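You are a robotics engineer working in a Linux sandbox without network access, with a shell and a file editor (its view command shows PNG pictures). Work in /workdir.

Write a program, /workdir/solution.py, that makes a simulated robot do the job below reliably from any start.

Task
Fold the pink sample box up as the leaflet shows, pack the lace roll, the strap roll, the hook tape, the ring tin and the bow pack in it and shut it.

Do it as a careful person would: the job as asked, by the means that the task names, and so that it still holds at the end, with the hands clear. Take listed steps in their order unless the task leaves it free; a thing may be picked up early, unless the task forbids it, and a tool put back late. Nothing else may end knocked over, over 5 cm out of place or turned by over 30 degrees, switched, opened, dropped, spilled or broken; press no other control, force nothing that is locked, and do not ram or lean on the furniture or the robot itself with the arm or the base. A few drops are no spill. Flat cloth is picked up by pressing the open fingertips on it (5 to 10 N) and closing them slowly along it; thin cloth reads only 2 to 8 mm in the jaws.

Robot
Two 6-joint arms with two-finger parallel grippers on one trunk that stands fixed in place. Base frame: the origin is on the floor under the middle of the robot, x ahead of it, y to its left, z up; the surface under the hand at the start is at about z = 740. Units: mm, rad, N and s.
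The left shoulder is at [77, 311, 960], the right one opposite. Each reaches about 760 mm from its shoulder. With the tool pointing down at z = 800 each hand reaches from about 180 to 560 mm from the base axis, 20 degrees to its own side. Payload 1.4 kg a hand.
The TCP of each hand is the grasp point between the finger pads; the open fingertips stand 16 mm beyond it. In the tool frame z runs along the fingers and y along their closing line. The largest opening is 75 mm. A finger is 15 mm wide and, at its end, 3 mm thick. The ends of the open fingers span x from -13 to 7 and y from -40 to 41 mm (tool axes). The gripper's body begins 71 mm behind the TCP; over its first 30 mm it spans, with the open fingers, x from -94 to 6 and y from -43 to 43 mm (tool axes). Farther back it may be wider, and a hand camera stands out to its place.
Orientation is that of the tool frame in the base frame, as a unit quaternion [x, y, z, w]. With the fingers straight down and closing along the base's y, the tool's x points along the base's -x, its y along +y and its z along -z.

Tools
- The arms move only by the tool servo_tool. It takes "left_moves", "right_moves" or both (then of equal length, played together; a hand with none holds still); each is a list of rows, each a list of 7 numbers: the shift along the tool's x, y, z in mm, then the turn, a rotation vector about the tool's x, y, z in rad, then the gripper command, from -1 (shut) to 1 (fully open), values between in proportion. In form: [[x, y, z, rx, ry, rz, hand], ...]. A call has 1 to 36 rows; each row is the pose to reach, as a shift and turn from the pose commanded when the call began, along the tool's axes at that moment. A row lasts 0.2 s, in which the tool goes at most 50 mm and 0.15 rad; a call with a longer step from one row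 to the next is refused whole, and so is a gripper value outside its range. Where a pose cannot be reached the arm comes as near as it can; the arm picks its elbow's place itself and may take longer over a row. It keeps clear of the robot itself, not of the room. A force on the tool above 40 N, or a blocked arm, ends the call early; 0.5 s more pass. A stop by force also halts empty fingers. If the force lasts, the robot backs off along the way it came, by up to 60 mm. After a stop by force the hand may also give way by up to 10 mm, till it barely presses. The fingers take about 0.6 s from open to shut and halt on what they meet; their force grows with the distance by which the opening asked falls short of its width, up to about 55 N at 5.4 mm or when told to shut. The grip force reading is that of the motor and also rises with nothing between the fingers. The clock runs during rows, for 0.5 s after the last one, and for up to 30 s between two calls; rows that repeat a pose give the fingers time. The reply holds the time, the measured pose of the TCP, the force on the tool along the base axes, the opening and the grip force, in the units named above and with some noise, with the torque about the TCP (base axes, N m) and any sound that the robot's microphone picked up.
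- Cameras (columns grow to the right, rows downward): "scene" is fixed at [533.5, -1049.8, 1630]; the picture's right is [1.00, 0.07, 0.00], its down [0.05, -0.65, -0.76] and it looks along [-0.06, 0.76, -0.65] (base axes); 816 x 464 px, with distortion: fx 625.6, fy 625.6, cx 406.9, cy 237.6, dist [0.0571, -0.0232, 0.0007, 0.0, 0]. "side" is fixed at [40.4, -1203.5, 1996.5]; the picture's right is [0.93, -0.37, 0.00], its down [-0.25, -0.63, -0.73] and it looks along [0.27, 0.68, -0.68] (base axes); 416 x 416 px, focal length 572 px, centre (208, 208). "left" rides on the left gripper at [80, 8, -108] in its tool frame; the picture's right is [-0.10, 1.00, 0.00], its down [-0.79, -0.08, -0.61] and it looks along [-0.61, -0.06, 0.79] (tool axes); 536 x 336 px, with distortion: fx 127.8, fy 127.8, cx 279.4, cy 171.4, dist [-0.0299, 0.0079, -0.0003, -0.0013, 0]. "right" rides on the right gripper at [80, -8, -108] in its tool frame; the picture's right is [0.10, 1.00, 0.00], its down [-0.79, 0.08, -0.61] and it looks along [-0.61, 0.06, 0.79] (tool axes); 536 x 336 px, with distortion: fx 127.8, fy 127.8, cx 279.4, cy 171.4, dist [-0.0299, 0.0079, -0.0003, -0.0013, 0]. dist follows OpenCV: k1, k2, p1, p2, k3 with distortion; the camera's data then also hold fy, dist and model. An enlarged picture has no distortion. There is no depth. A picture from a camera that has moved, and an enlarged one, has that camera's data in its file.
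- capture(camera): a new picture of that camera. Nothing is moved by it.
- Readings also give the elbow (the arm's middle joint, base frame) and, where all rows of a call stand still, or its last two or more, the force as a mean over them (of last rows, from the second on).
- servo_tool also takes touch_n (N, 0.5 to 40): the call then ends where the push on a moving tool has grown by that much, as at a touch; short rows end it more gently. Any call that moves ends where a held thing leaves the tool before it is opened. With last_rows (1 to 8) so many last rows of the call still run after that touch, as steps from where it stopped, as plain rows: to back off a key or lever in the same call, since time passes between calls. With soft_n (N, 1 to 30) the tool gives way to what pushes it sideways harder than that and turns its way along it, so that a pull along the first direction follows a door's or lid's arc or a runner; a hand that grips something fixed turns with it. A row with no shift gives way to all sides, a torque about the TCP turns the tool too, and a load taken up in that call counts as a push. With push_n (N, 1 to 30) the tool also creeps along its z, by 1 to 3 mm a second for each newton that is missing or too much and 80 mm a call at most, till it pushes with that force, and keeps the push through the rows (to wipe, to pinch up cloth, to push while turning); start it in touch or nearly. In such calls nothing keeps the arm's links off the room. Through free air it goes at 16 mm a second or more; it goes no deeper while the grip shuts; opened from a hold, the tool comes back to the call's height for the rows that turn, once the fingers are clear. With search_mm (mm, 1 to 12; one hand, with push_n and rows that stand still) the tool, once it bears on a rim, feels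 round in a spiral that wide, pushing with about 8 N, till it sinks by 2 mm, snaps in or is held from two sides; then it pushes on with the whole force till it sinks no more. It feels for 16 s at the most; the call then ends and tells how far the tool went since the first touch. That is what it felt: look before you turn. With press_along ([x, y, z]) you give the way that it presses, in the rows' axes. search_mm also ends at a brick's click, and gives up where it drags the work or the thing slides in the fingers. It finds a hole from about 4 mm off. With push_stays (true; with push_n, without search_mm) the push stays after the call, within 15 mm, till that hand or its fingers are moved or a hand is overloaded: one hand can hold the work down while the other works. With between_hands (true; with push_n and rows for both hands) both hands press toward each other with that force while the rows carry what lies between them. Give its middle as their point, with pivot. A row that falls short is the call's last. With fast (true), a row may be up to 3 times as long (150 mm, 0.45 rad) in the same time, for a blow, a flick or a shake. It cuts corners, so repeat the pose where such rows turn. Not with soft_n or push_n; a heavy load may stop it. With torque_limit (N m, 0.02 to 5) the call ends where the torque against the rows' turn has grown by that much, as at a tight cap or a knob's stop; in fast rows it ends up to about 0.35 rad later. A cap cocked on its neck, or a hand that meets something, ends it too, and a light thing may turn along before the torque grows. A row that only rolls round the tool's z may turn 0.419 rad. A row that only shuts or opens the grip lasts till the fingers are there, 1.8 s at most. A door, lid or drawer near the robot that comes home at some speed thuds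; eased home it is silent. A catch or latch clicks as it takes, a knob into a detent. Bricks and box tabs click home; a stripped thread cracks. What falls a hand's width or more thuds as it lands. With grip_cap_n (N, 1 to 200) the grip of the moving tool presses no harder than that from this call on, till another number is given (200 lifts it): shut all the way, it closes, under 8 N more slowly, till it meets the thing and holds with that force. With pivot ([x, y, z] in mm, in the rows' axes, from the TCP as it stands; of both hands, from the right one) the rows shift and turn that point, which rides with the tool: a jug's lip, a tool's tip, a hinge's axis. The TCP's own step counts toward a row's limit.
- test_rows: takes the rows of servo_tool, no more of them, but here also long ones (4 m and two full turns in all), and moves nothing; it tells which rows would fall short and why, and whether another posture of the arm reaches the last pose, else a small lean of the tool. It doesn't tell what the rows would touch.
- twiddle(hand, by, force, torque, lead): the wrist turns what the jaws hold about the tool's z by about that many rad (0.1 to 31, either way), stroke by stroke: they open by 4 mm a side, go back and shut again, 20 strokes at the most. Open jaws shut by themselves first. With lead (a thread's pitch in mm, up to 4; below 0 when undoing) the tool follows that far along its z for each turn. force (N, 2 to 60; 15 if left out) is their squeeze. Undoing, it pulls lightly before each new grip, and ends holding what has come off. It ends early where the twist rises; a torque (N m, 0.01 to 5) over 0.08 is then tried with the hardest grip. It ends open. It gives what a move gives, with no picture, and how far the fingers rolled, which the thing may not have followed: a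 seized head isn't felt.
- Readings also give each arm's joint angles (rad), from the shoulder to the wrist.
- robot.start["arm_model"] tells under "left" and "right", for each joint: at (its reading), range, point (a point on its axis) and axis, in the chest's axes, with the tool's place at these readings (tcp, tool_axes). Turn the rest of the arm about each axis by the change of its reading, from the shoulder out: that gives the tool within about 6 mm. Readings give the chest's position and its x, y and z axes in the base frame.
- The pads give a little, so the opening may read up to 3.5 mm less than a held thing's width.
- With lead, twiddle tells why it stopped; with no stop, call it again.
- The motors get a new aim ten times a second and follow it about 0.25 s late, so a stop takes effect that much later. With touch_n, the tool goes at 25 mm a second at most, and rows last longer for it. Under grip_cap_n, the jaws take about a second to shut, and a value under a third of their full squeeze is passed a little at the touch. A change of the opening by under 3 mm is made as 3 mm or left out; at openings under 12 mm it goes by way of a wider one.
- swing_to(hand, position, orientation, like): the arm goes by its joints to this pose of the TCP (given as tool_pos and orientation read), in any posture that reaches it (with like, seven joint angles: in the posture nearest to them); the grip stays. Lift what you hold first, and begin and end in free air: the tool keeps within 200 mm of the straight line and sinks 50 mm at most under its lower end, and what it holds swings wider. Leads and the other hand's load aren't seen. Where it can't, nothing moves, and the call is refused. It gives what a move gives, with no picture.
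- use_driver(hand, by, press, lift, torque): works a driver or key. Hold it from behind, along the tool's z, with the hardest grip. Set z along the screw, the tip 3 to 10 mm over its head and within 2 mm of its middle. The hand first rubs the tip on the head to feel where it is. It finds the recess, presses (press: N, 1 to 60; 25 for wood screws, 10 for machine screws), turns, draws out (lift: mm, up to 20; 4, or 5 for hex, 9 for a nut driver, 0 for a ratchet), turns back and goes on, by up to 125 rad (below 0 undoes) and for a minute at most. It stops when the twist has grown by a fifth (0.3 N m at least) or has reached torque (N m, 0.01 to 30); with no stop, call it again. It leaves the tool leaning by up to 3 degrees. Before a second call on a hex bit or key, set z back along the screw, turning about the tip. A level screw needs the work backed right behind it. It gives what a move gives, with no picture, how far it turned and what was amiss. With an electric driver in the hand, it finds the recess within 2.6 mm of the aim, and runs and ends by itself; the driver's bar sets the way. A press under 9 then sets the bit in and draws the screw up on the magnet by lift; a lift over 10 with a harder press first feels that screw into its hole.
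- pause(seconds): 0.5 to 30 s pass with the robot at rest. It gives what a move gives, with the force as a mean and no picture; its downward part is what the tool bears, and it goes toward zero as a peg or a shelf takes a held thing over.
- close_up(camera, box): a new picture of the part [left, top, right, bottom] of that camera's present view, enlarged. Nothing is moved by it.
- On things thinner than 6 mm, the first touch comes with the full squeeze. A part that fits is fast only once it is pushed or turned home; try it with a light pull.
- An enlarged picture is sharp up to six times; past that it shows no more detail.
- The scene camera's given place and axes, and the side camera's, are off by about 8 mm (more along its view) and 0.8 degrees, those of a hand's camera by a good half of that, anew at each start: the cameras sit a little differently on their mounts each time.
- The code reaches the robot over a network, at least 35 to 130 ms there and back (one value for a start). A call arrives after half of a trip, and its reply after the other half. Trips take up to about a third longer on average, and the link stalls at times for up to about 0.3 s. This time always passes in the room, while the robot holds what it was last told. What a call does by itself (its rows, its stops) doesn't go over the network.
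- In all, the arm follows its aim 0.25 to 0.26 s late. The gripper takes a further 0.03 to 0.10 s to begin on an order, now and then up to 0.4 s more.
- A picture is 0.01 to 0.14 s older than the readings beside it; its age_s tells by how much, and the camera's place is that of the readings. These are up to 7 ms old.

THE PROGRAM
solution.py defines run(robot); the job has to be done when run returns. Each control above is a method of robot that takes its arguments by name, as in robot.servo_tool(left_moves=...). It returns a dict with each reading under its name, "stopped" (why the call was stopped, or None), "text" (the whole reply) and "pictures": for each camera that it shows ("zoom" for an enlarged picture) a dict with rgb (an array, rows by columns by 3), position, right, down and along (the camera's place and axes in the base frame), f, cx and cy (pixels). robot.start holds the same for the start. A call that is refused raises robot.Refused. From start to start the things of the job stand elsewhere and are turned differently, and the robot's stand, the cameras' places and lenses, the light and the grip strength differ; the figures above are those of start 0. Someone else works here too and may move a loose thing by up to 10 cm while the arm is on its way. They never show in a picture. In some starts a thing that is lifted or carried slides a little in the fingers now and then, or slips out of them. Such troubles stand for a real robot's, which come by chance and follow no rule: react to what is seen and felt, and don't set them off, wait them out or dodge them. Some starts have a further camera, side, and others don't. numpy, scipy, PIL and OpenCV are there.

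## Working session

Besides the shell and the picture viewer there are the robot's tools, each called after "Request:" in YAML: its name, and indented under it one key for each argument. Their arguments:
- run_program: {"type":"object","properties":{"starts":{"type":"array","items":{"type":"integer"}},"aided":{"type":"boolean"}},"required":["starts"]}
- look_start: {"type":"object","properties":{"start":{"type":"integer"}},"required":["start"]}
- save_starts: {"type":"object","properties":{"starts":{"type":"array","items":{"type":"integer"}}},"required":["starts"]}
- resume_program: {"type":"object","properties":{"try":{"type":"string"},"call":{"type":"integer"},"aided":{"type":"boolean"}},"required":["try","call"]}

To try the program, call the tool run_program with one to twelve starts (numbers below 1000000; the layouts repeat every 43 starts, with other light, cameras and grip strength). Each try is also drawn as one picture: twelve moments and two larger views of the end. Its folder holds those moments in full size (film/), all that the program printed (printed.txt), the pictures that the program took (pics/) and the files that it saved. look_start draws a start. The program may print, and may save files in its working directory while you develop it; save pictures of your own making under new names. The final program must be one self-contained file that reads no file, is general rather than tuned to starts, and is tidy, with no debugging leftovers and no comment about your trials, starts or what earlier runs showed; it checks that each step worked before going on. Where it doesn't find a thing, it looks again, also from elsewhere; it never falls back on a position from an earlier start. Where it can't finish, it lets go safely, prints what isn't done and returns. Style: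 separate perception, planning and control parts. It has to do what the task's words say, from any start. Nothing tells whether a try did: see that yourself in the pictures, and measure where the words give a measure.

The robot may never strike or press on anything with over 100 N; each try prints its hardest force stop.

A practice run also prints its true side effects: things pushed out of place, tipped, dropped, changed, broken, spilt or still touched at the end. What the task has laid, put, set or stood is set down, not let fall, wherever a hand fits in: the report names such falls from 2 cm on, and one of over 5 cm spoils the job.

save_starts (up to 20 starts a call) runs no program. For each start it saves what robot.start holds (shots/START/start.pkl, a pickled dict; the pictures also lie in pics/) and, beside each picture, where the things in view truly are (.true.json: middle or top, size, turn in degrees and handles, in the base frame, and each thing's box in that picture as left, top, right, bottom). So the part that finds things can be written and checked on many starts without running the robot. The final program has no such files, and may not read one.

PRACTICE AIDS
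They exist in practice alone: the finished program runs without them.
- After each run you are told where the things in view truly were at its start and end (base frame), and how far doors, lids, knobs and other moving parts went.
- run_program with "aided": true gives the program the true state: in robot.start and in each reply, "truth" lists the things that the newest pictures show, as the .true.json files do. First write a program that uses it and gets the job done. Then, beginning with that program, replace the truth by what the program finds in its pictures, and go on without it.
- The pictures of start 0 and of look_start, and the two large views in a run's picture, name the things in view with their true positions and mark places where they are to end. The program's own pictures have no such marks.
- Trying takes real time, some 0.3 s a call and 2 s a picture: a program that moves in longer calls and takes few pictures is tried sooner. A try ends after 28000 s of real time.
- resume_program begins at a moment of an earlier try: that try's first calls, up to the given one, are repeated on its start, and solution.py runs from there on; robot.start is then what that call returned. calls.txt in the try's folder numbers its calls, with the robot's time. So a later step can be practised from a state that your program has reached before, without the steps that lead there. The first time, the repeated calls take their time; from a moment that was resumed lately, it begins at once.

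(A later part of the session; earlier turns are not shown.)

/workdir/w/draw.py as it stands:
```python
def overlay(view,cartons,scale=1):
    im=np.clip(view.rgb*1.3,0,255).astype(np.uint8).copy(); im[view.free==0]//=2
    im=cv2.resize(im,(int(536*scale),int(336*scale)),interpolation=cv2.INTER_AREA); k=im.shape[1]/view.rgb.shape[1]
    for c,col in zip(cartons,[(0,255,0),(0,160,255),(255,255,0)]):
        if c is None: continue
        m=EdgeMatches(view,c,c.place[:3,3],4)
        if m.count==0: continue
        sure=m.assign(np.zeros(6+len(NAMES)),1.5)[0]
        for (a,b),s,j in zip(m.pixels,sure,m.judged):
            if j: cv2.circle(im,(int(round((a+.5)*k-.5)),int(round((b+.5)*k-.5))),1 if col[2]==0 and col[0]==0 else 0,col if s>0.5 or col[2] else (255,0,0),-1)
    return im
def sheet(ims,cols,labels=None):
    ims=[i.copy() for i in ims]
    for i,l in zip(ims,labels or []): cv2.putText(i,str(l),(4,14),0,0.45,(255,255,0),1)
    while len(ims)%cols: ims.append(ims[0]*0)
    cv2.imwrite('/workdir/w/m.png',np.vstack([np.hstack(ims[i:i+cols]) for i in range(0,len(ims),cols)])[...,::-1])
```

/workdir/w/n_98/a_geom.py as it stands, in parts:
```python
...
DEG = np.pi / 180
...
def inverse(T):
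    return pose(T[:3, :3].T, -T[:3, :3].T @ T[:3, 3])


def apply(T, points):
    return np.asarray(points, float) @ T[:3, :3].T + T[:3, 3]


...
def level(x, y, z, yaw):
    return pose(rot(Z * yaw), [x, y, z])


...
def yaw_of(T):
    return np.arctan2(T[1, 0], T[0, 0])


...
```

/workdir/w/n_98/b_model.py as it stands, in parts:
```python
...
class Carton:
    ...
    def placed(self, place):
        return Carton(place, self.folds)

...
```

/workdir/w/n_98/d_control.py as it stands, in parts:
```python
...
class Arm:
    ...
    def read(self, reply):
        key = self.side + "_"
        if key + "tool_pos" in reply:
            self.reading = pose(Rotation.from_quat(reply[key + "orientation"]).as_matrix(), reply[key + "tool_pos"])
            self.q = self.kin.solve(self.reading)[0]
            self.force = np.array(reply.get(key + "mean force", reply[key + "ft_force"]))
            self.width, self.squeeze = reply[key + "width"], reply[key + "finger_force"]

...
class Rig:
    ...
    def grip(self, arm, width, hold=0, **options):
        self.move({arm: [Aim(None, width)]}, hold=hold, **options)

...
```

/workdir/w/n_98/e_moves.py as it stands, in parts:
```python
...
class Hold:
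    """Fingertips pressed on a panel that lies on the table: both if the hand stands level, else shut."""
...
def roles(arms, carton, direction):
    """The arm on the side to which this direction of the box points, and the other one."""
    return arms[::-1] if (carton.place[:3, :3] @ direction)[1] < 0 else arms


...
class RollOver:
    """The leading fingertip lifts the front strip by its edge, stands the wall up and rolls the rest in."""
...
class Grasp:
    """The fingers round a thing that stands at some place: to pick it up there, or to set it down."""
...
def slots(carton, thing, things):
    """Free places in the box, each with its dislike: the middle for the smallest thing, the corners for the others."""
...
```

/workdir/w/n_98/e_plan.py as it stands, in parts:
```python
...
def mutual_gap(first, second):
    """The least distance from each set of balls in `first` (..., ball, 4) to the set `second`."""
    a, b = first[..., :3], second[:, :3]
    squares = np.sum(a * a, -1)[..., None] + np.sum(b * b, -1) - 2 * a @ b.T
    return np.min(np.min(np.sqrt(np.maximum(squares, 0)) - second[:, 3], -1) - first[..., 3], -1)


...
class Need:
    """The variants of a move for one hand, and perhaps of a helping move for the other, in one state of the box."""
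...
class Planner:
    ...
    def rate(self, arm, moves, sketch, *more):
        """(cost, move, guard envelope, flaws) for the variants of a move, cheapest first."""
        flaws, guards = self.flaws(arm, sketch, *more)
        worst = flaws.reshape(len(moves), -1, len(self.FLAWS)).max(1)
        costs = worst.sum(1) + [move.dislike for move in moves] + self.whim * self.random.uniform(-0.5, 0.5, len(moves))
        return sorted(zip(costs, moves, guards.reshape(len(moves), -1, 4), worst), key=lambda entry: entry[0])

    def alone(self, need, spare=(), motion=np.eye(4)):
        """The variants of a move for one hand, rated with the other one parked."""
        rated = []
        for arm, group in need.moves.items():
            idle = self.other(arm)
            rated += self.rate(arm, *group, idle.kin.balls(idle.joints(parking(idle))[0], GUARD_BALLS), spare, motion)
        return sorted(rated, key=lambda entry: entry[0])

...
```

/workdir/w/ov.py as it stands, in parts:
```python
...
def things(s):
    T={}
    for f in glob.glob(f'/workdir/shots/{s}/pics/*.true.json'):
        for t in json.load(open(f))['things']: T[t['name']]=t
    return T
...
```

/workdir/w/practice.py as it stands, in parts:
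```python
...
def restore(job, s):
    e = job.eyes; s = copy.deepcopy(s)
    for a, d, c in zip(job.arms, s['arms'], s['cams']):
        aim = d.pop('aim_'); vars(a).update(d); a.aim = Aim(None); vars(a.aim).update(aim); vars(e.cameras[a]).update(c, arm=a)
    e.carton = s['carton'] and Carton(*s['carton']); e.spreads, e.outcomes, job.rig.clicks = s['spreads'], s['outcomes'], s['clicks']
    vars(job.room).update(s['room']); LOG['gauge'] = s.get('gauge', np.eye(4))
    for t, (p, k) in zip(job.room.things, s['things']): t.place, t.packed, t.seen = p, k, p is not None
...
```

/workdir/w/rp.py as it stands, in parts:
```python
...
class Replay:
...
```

```bash
cd /workdir; cat > w/q5.py <<'E'
exec(open('/workdir/w/rp.py').read())
np.set_printoptions(precision=2,suppress=True,linewidth=200)
R=Replay(98,21); job=R.job; restore(job,R.log['states'][572]); c0=job.carton; P=job.planner; room=job.room
def best(c,spots,turns,leans,tilts,press=20):
    arm,helper=roles(job.arms,c,-Y)
    holds=[Hold(helper,s,t,l,press,ti) for s in spots for t in turns for l in leans for ti in tilts]
    need=Need(c,[RollOver(arm,side,lean,along) for side in (1,-1) for lean in range(-24,25,8) for along in (-20,0,20)],holds)
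    M=[e for e in P.rate(arm,*need.moves[arm],None) if e[0]<2.5]; H=[e for e in P.rate(helper,*need.helpers[helper],None) if e[0]<2.5]
    out=[]
    for cm,m,g,_ in M:
        gaps=mutual_gap(np.array([h[2] for h in H]),g)
        for h,gap in zip(H,gaps): out.append((gap,cm+h[0],m,h[1]))
    out.sort(key=lambda e:-e[0]+6*e[1])
    print(len(M),len(H))
    for gap,cost,m,h in out[:4]: print(' gap %.1f cost %.2f'%(gap,cost),m.grip.side,m.grip.lean,m.grip.along,'|',h.spot,h.turn,h.lean,h.tilt)
for place in (c0.place, level(410,0,room.height,180*DEG), level(400,-40,room.height,200*DEG)):
    c=c0.placed(place); print(place[:2,3],yaw_of(place)/DEG)
    best(c,list(itertools.product((-20,0,20),(20,35))),range(0,360,30),(-24,-12,0,12,24),(-25,0,25))
    best(c,list(itertools.product((-40,-20,0,20,40),(35,42))),range(0,360,15),(-24,-12,0,12,24),(-25,-12,0,12,25))
E
OMP_NUM_THREADS=1 python3 w/q5.py; grep -h "best_place\|lock_front" runs/098_start2[0234]/log.txt | cut -c1-140
```

```text
[369.55  34.69] -179.93088147308185
20 264
 gap 5.8 cost 1.44 1 -8 0 | (0, 35) 300 12 0
 gap 10.2 cost 2.41 1 0 -20 | (20, 20) 300 24 0
 gap 5.2 cost 1.69 1 -8 -20 | (20, 35) 300 12 0
 gap -0.7 cost 1.19 1 0 0 | (0, 35) 300 12 0
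20 1635
 gap 23.8 cost 3.40 1 16 20 | (40, 42) 45 -24 -25
 gap 10.1 cost 1.36 1 0 0 | (40, 42) 285 24 12
 gap 11.0 cost 1.60 1 -8 0 | (40, 42) 285 24 12
 gap 13.2 cost 2.06 1 16 0 | (20, 42) 285 24 12
[410.   0.] 180.0
17 262
 gap 8.1 cost 1.31 1 -8 0 | (0, 35) 300 12 0
 gap 12.3 cost 2.20 1 0 -20 | (20, 20) 300 24 0
 gap 8.1 cost 1.54 1 -8 -20 | (20, 35) 300 12 0
 gap 2.0 cost 1.06 1 0 0 | (0, 35) 300 12 0
17 1633
 gap 25.1 cost 2.31 1 0 -20 | (0, 42) 300 24 -12
 gap 23.9 cost 2.41 1 0 -20 | (0, 35) 300 24 -12
 gap 23.6 cost 2.55 1 8 -20 | (0, 42) 300 24 -12
 gap 22.0 cost 2.65 1 8 -20 | (0, 35) 300 24 -12
[400. -40.] -160.00000000000003
21 343
 gap 21.8 cost 1.88 1 0 -20 | (0, 35) 300 24 -25
 gap 22.2 cost 2.13 1 -8 -20 | (0, 35) 300 24 -25
 gap 21.5 cost 2.27 1 0 0 | (-20, 35) 300 24 -25
 gap 19.8 cost 2.05 1 0 -20 | (0, 20) 300 24 -25
21 1999
 gap 20.0 cost 1.05 1 0 0 | (0, 35) 300 24 -12
 gap 19.4 cost 1.02 1 0 0 | (0, 42) 300 24 -12
 gap 20.4 cost 1.20 1 0 -20 | (20, 35) 300 24 -12
 gap 19.8 cost 1.12 1 0 -20 | (20, 42) 315 24 -12
156/281s best_place from cost 50.8: (array([350., 130.]), -150) ['hook tape'] 2s
324/601s best_place from cost 10.0: (array([390., 130.]), 180) [] 53s
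437/845s best_place from cost 3.0: stay [] 63s
437/845s >> lock_front RollOver(l name=front wall side=1 lean=0 along=0) Hold(r lean=12 spot=(0, 35) turn=300 tilt=0) cost 3.0
552/1087s best_place from cost 14.2: (array([470.,  80.]), 140) [] 8s
193/347s best_place from cost 94.5: (array([390.,  80.]), 140) [] 2s
318/583s best_place from cost 10.0: (array([390.,   0.]), 180) ['hook tape', 'bow pack'] 34s
526/966s best_place from cost 10.0: (array([390.,   0.]), 170) [] 65s
540/1018s >> lock_front RollOver(l name=front wall side=1 lean=0 along=0) Hold(r lean=12 spot=(20, 35) turn=300 tilt=0) cost 2.6
741/1371s best_place from cost 25.7: (array([490.,  80.]), 150) [] 3s
825/1533s best_place from cost 2.5: (array([470., 130.]), 160) [] 44s
973/1834s best_place from cost 2.6: (array([450., 130.]), 170) [] 4s
177/294s best_place from cost 55.0: (array([350., 130.]), -150) ['hook tape', 'bow pack'] 3s
363/620s best_place from cost 10.0: (array([390.,  80.]), 170) [] 50s
476/852s best_place from cost 3.0: stay [] 55s
476/852s >> lock_front RollOver(l name=front wall side=1 lean=0 along=0) Hold(r lean=12 spot=(20, 35) turn=300 tilt=0) cost 3.0
680/1233s best_place from cost 0.2: (array([470.,  40.]), 140) [] 7s
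960/1746s best_place from cost 10.0: (array([410.,  80.]), 160) [] 4s
388/679s best_place from cost 10.0: (array([350.,  40.]), -170) ['bow pack'] 41s
554/998s best_place from cost 3.1: stay [] 44s
554/998s >> lock_front RollOver(l name=front wall side=1 lean=-16 along=20) Hold(r lean=12 spot=(20, 35) turn=300 tilt=0) cost 3.1
758/1388s best_place from cost 1.1: (array([430.,   0.]), 150) [] 8s
1051/1942s best_place from cost 10.0: (array([410.,  40.]), 170) [] 4s
```

```bash
cd /workdir; grep -H "lock_front" runs/0[6-9]*/log.txt | sed 's/.*runs.//; s/.log.txt.*Hold//; s/^\([0-9]*\)_start[0-9]*/\1/' | awk '{print $2,$(NF-3),$(NF-2)}' | sort | uniq -c | sort -rn | head; cat > w/q6.py <<'E'
exec(open('/workdir/w/rp.py').read())
np.set_printoptions(precision=2,suppress=True,linewidth=200)
for s,n in ((20,965),(26,1002)):
    R=Replay(98,s); job=R.job; restore(job,R.log['states'][n]); c=job.carton; P=job.planner; room=job.room
    print(c.place[:3,3],yaw_of(c.place)/DEG, {k:v for k,v in vars(room).items() if k not in('things','rivals')})
    for t in room.things: print(t.name,t.place[:3,3],round(yaw_of(t.place)/DEG),t.packed,apply(inverse(c.place),t.place[:3,3]))
    t=room.things[-1]
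    rated=P.alone(Grasp.need(itertools.product(job.arms,Grasp.LEANS),c,t,t.place,(24,14)),[t])
    for e in rated[:8]: print(' pick',round(e[0],2),e[1].arm.side,e[1].turn,e[1].lean,e[1].span,e[3])
    for place,d in slots(c,t,room.things):
        print('slot',apply(inverse(c.place),place[:3,3]),round(yaw_of(inverse(c.place)@place)/DEG),d)
        for e in P.alone(Grasp.need(itertools.product(job.arms,Grasp.LEANS),c,t,place,(9,)),[t])[:6]: print(' put',round(e[0],2),e[1].arm.side,e[1].turn,e[1].lean,e[1].span,e[3])
print(P.FLAWS)
E
OMP_NUM_THREADS=1 python3 w/q6.py
```

```text
     44 lean=12 turn=300 tilt=0)
     17 lean=12 turn=240 tilt=0)
      9 lean=0 turn=0 tilt=-25)
      7 lean=24 turn=240 tilt=0)
      5 lean=24 turn=300 tilt=-25)
      5 lean=12 turn=330 tilt=-25)
      4 lean=12 turn=330 tilt=0)
      3 lean=-24 turn=30 tilt=-25)
      2 lean=24 turn=240 tilt=25)
      2 lean=12 turn=210 tilt=25)
[479.6   94.12 739.39] 138.7865908357496 {'height': np.float64(739.6160939153641), 'near_edge': np.float64(217.54105068996205), 'ends': (np.float64(-482.5), np.float64(710.0)), 'leaflet_foot': np.float64(625.541050689962), 'leaflet_span': (np.int64(-78), np.int64(339))}
lace roll [414.17 105.04 742.19] 179 True [56.41 34.89  2.8 ]
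strap roll [548.41  82.14 742.24] 179 True [-59.66 -36.32   2.84]
hook tape [461.77 161.64 742.05] 179 True [ 57.9  -39.04   2.84]
ring tin [478.78  93.12 742.2 ] 180 True [-0.05  1.29  2.8 ]
bow pack [298.21 -96.83 739.62] 132 False [ 10.64 263.16  -0.36]
 pick 1.48 right 90 -35 60.0 [0.   0.   0.   0.   0.   0.   0.   0.54 0.  ]
 pick 1.78 right 90 -35 60.0 [0.   0.   0.   0.   0.   0.   0.   0.54 0.  ]
 pick 1.79 left 90 -35 60.0 [0.48 0.   0.   0.   0.   0.   0.   0.37 0.  ]
 pick 2.09 left 90 -35 60.0 [0.48 0.   0.   0.   0.   0.   0.   0.37 0.  ]
 pick 13.1 right 90 -43 60.0 [ 0.01  0.    0.    0.17  0.    0.    0.   11.89  0.  ]
 pick 13.4 right 90 -43 60.0 [ 0.01  0.    0.    0.17  0.    0.    0.   11.89  0.  ]
 pick 14.05 right 180 -50 40.0 [13.43  0.    0.    0.    0.    0.    0.    0.    0.  ]
 pick 14.06 left 90 -43 60.0 [12.13  0.    0.    0.17  0.    0.    0.    0.72  0.  ]
slot [-55.   35.    2.8] 0 0.0
 put 0.15 left 0 -12 40.0 [0. 0. 0. 0. 0. 0. 0. 0. 0.]
 put 0.3 left 0 -24 40.0 [0. 0. 0. 0. 0. 0. 0. 0. 0.]
 put 12.92 left 270 0 60.0 [ 0.02  0.   12.29  0.    0.    0.    0.11  0.    0.  ]
 put 12.96 left 0 -35 40.0 [ 0.    0.   12.52  0.    0.    0.    0.    0.    0.  ]
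 put 13.47 left 270 -12 60.0 [ 0.35  0.   12.27  0.    0.    0.    0.2   0.    0.  ]
 put 13.75 left 90 -12 60.0 [ 0.14  0.   12.27  0.    0.    0.    0.69  0.    0.  ]
slot [-55.   35.    2.8] 90 0.39269908169872414
 put 0.5 left 180 -12 40.0 [0.35 0.   0.   0.   0.   0.   0.   0.   0.  ]
 put 0.64 left 180 0 40.0 [0.02 0.   0.62 0.   0.   0.   0.   0.   0.  ]
 put 1.0 left 0 -12 40.0 [0.14 0.   0.7  0.   0.   0.   0.02 0.   0.  ]
 put 1.12 left 270 -12 60.0 [0.   0.   0.21 0.   0.   0.   0.27 0.   0.  ]
 put 1.24 left 270 -24 60.0 [0.   0.   0.17 0.   0.   0.   0.26 0.   0.  ]
 put 12.79 left 0 0 40.0 [12.73  0.    0.    0.    0.    0.    0.05  0.    0.  ]
[488.92  96.24 736.87] 146.37854195761537 {'height': np.float64(737.8712572581244), 'near_edge': np.float64(278.6850620958003), 'ends': (np.float64(-632.5), np.float64(560.0)), 'leaflet_foot': np.float64(640.6850620958003), 'leaflet_span': (np.int64(-285), np.int64(135))}
lace roll [424.75  97.53 739.92] 180 True [54.16 34.45  2.8 ]
strap roll [551.9   92.58 739.42] -180 True [-54.45 -31.83   2.8 ]
hook tape [458.3  152.5  740.02] 180 True [ 56.67 -29.9    2.78]
ring tin [490.33  95.06 739.67] 180 True [-1.8   0.2   2.81]
bow pack [ 698.19 -336.    737.87] 10 False [-413.57  244.05    3.78]
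 pick 16.38 right 180 -50 40.0 [ 0.    0.    0.   14.79  0.    0.67  0.    0.    0.  ]
 pick 18.18 right 180 -43 40.0 [ 0.    0.    0.    0.17  0.   17.47  0.    0.    0.  ]
 pick 18.48 right 180 -43 40.0 [ 0.    0.    0.    0.17  0.   17.47  0.    0.    0.  ]
 pick 24.91 right 180 -35 40.0 [24.48  0.    0.    0.    0.    0.    0.    0.    0.  ]
 pick 25.21 right 180 -35 40.0 [24.48  0.    0.    0.    0.    0.    0.    0.    0.  ]
 pick 26.9 right 180 -50 40.0 [ 0.    0.    0.   14.79  0.   11.49  0.    0.    0.  ]
 pick 60.77 right 0 12 40.0 [60.62  0.    0.    0.    0.    0.    0.    0.    0.  ]
 pick 61.02 right 0 24 40.0 [60.72  0.    0.    0.    0.    0.    0.    0.    0.  ]
slot [-55.   35.    2.8] 0 0.0
 put 0.3 left 0 -24 40.0 [0. 0. 0. 0. 0. 0. 0. 0. 0.]
 put 0.71 left 0 -12 40.0 [0.56 0.   0.   0.   0.   0.   0.   0.   0.  ]
 put 12.83 left 0 -35 40.0 [ 0.    0.   12.39  0.    0.    0.    0.    0.    0.  ]
 put 18.13 right 180 36 40.0 [ 0.89  0.    0.92  0.    0.    0.   15.87  0.    0.  ]
 put 23.56 right 90 -35 60.0 [ 0.    0.   22.44  0.    0.    0.    0.19  0.    0.  ]
 put 24.71 right 180 24 40.0 [24.41  0.    0.    0.    0.    0.    0.    0.    0.  ]
slot [-55.   35.    2.8] 90 0.39269908169872414
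 put 1.92 left 270 -24 60.0 [0.   0.   0.2  0.   0.   0.   0.92 0.   0.  ]
 put 2.34 left 270 -12 60.0 [0.56 0.   0.23 0.   0.   0.   0.9  0.   0.  ]
 put 14.27 left 270 -35 60.0 [ 0.    0.   12.39  0.    0.    0.    0.94  0.    0.  ]
 put 18.72 right 90 36 60.0 [ 0.89  0.    0.92  0.    0.    0.   15.96  0.    0.  ]
 put 21.59 left 180 0 40.0 [20.95  0.    0.64  0.    0.    0.    0.    0.    0.  ]
 put 22.87 right 0 -35 40.0 [ 0.    0.   22.44  0.    0.    0.    0.    0.    0.  ]
('reach', 'lead', 'card', 'table', 'support', 'furniture', 'things', 'trunk', 'arms')
```

```bash
cd /workdir; ls runs/098_start26/film; grep -n "def find_room" -A62 n/c_see.py; ls runs/098_start26/pics | head -8
```

```text
00_0s.png
01_47s.png
02_101s.png
03_173s.png
04_271s.png
05_414s.png
06_640s.png
07_789s.png
08_1002s.png
09_1232s.png
10_1522s.png
11_1815s.png
651:    def find_room(self, views):
652-        """The table and the leaflet, from some wide views. True if both are found."""
653-        views = [view.renew() for view in views]
654-        return find_leaflet(views, self.room, self.carton.place[:3, 3]) and find_table(views, self.room)
655-
656-    def find_things(self, views, reach=None):
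657-        """Look for the things that are not seen yet: anywhere, or within reach of where they were. True if none is left."""
658-        for thing in sorted(self.room.things, key=lambda thing: -length(COLOURS.get(thing.name, (0, 0)))):
659-            if not thing.seen:
660-                score, place = max((self.spot(view, thing, reach) for view in views), key=lambda found: found[0])
661-                thing.score = score
662-                if score > 0.42:
663-                    thing.place, thing.seen = place, True
664-        return all(thing.seen for thing in self.room.things)
000_left.json
000_left.png
000_right.json
000_right.png
000_scene.json
000_scene.png
000_side.json
000_side.png
```

View /workdir/runs/098_start26/film/11_1815s.png

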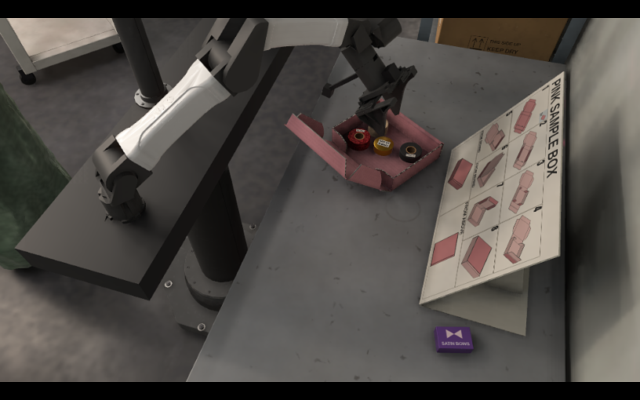

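```bash
cd /workdir; grep -n "def find_leaflet" -B22 -A62 n/c_see.py
```

```text
430-        profiles.append(np.ma.median(line, 1).filled(0) * (line.count(1) > 25))
431-    profile = np.max(profiles, 0) - np.min(profiles[len(profiles) // 2][:8])
432-    if profile.max() < 0.06:
433-        return None
434-    first = np.argmax(profile > min(0.12, 0.6 * profile.max()))
435-    return first + profile[first:first + 9].argmax() + 4
436-
437-
438-def find_table(views, room):
439-    """The near edge and the two ends of the table on whose back part the leaflet stands."""
440-    xs = np.arange(room.leaflet_foot - 320, NEAREST_VIEW - 10, -2)[:85]
441-    near = find_rim(views, plane_grid(xs, np.arange(-380, 420, 8), room.height)) if len(xs) > 20 else None
442-    if near is None and room.leaflet_foot > NEAREST_VIEW + 440:
443-        return False
444-    room.near_edge, ys = NEAREST_VIEW if near is None else xs[near], np.arange(380, 860, 2.5)
445-    right, left = (find_rim(views, plane_grid(room.near_edge + np.arange(20, 380, 6), sign * ys, room.height).swapaxes(0, 1))
446-                   for sign in (-1, 1))
447-    if right and left:
448-        room.ends = -ys[right], ys[left]
449-    return bool(right and left)
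450-
451-
452:def find_leaflet(views, room, middle):
453-    """The foot of the white board that stands behind this point of the table."""
454-    xs, ys = middle[0] + np.arange(0, 480, 3), np.arange(-480, 540, 3)
455-    votes = []
456-    for view in views:
457-        grid = plane_grid(xs, ys, room.height)
458-        brightness = view.from_above(view.brightness, grid)
459-        table = brightness[:35][view.from_above(view.pink, grid)[:35] < 0.2]
460-        if len(table) > 300:
461-            votes.append(np.nan_to_num(np.sign(brightness - np.median(table) - 0.33)))
462-    white = cv2.morphologyEx(np.uint8(np.sum(votes + [np.zeros((len(xs), len(ys)))], 0) > 0), cv2.MORPH_CLOSE, np.ones((3, 3)))
463-    _, labels, stats, _ = cv2.connectedComponentsWithStats(white)
464-    if len(stats) < 2 or stats[1:, cv2.CC_STAT_AREA].max() < 600:
465-        return False
466-    board = labels == 1 + stats[1:, cv2.CC_STAT_AREA].argmax()
467-    first = np.where(board.any(0), xs[board.argmax(0)], np.inf)
468-    room.leaflet_foot = np.sort(first)[20]
469-    columns = ys[first < room.leaflet_foot + 45]
470-    room.leaflet_span = columns.min(), columns.max()
471-    return True
472-
473-
474-# ---------------------------------------------------------------------------
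475-# Perception: the arms' calibration on the flat blank
476-# ---------------------------------------------------------------------------
477-
478-class Calibration:
479-    """Finds how each arm truly stands: its mount, its joints' offsets and flex, and its camera's seat."""
480-
481-    SPREADS = np.r_[[0.012] * 3, [0.045] * 3, [0.008] * 3, [3.5] * 3, [0.006] * 3, [3] * 3, 0.3 * LINK_FLEX + 1e-5]
482-    SCATTER = np.diag(np.r_[[0.2 * DEG] * 3, [0.5] * 3] ** 2)       # what this model leaves unexplained
483-
484-    def __init__(self, arms, height):
485-        self.arms, self.height = arms, height
486-        self.values = np.zeros(len(self.SPREADS) * len(arms) + 1)
487-        self.sightings, self.places, self.doubted = [], [], True
488-
489-    def add(self, fit):
490-        """Take in one sighting of the blank. Two running that disagree with the rest mean that it has been moved."""
491-        view, place = fit.view, fit.carton.place
492-        whiten = np.linalg.inv(np.linalg.cholesky(fit.covariance[:6, :6] + self.SCATTER))
493-        sighting = [view, inverse(place) @ view.camera, whiten, len(self.places) - 1]
494-        self.sightings.append(sighting)
495-        before = self.values, self.places
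496-        misses = self.solve() if self.places else None
497-        if misses is not None and misses.max() < 7:
498-            self.doubted = False
499-            return
500-        self.values, self.places = before
501-        if self.doubted:
502-            self.places = self.places + [[*place[:2, 3], yaw_of(place)]]
503-            sighting[3] += 1
504-        else:
505-            self.sightings.pop(int(misses.argmax()))
506-        self.doubted = not self.doubted
507-        self.solve()
508-
509-    def set(self, values):
510-        for arm, x in zip(self.arms, values[:-1].reshape(len(self.arms), -1) * self.SPREADS):
511-            arm.offsets, arm.eye, arm.mount, arm.flex = x[:6], twist(x[6:12]), twist(x[12:18]), LINK_FLEX + x[18:]
512-            arm.mount[:3, 3] += arm.kin.origin - arm.mount[:3, :3] @ arm.kin.origin
513-
514-    def misses(self, values, places):
```

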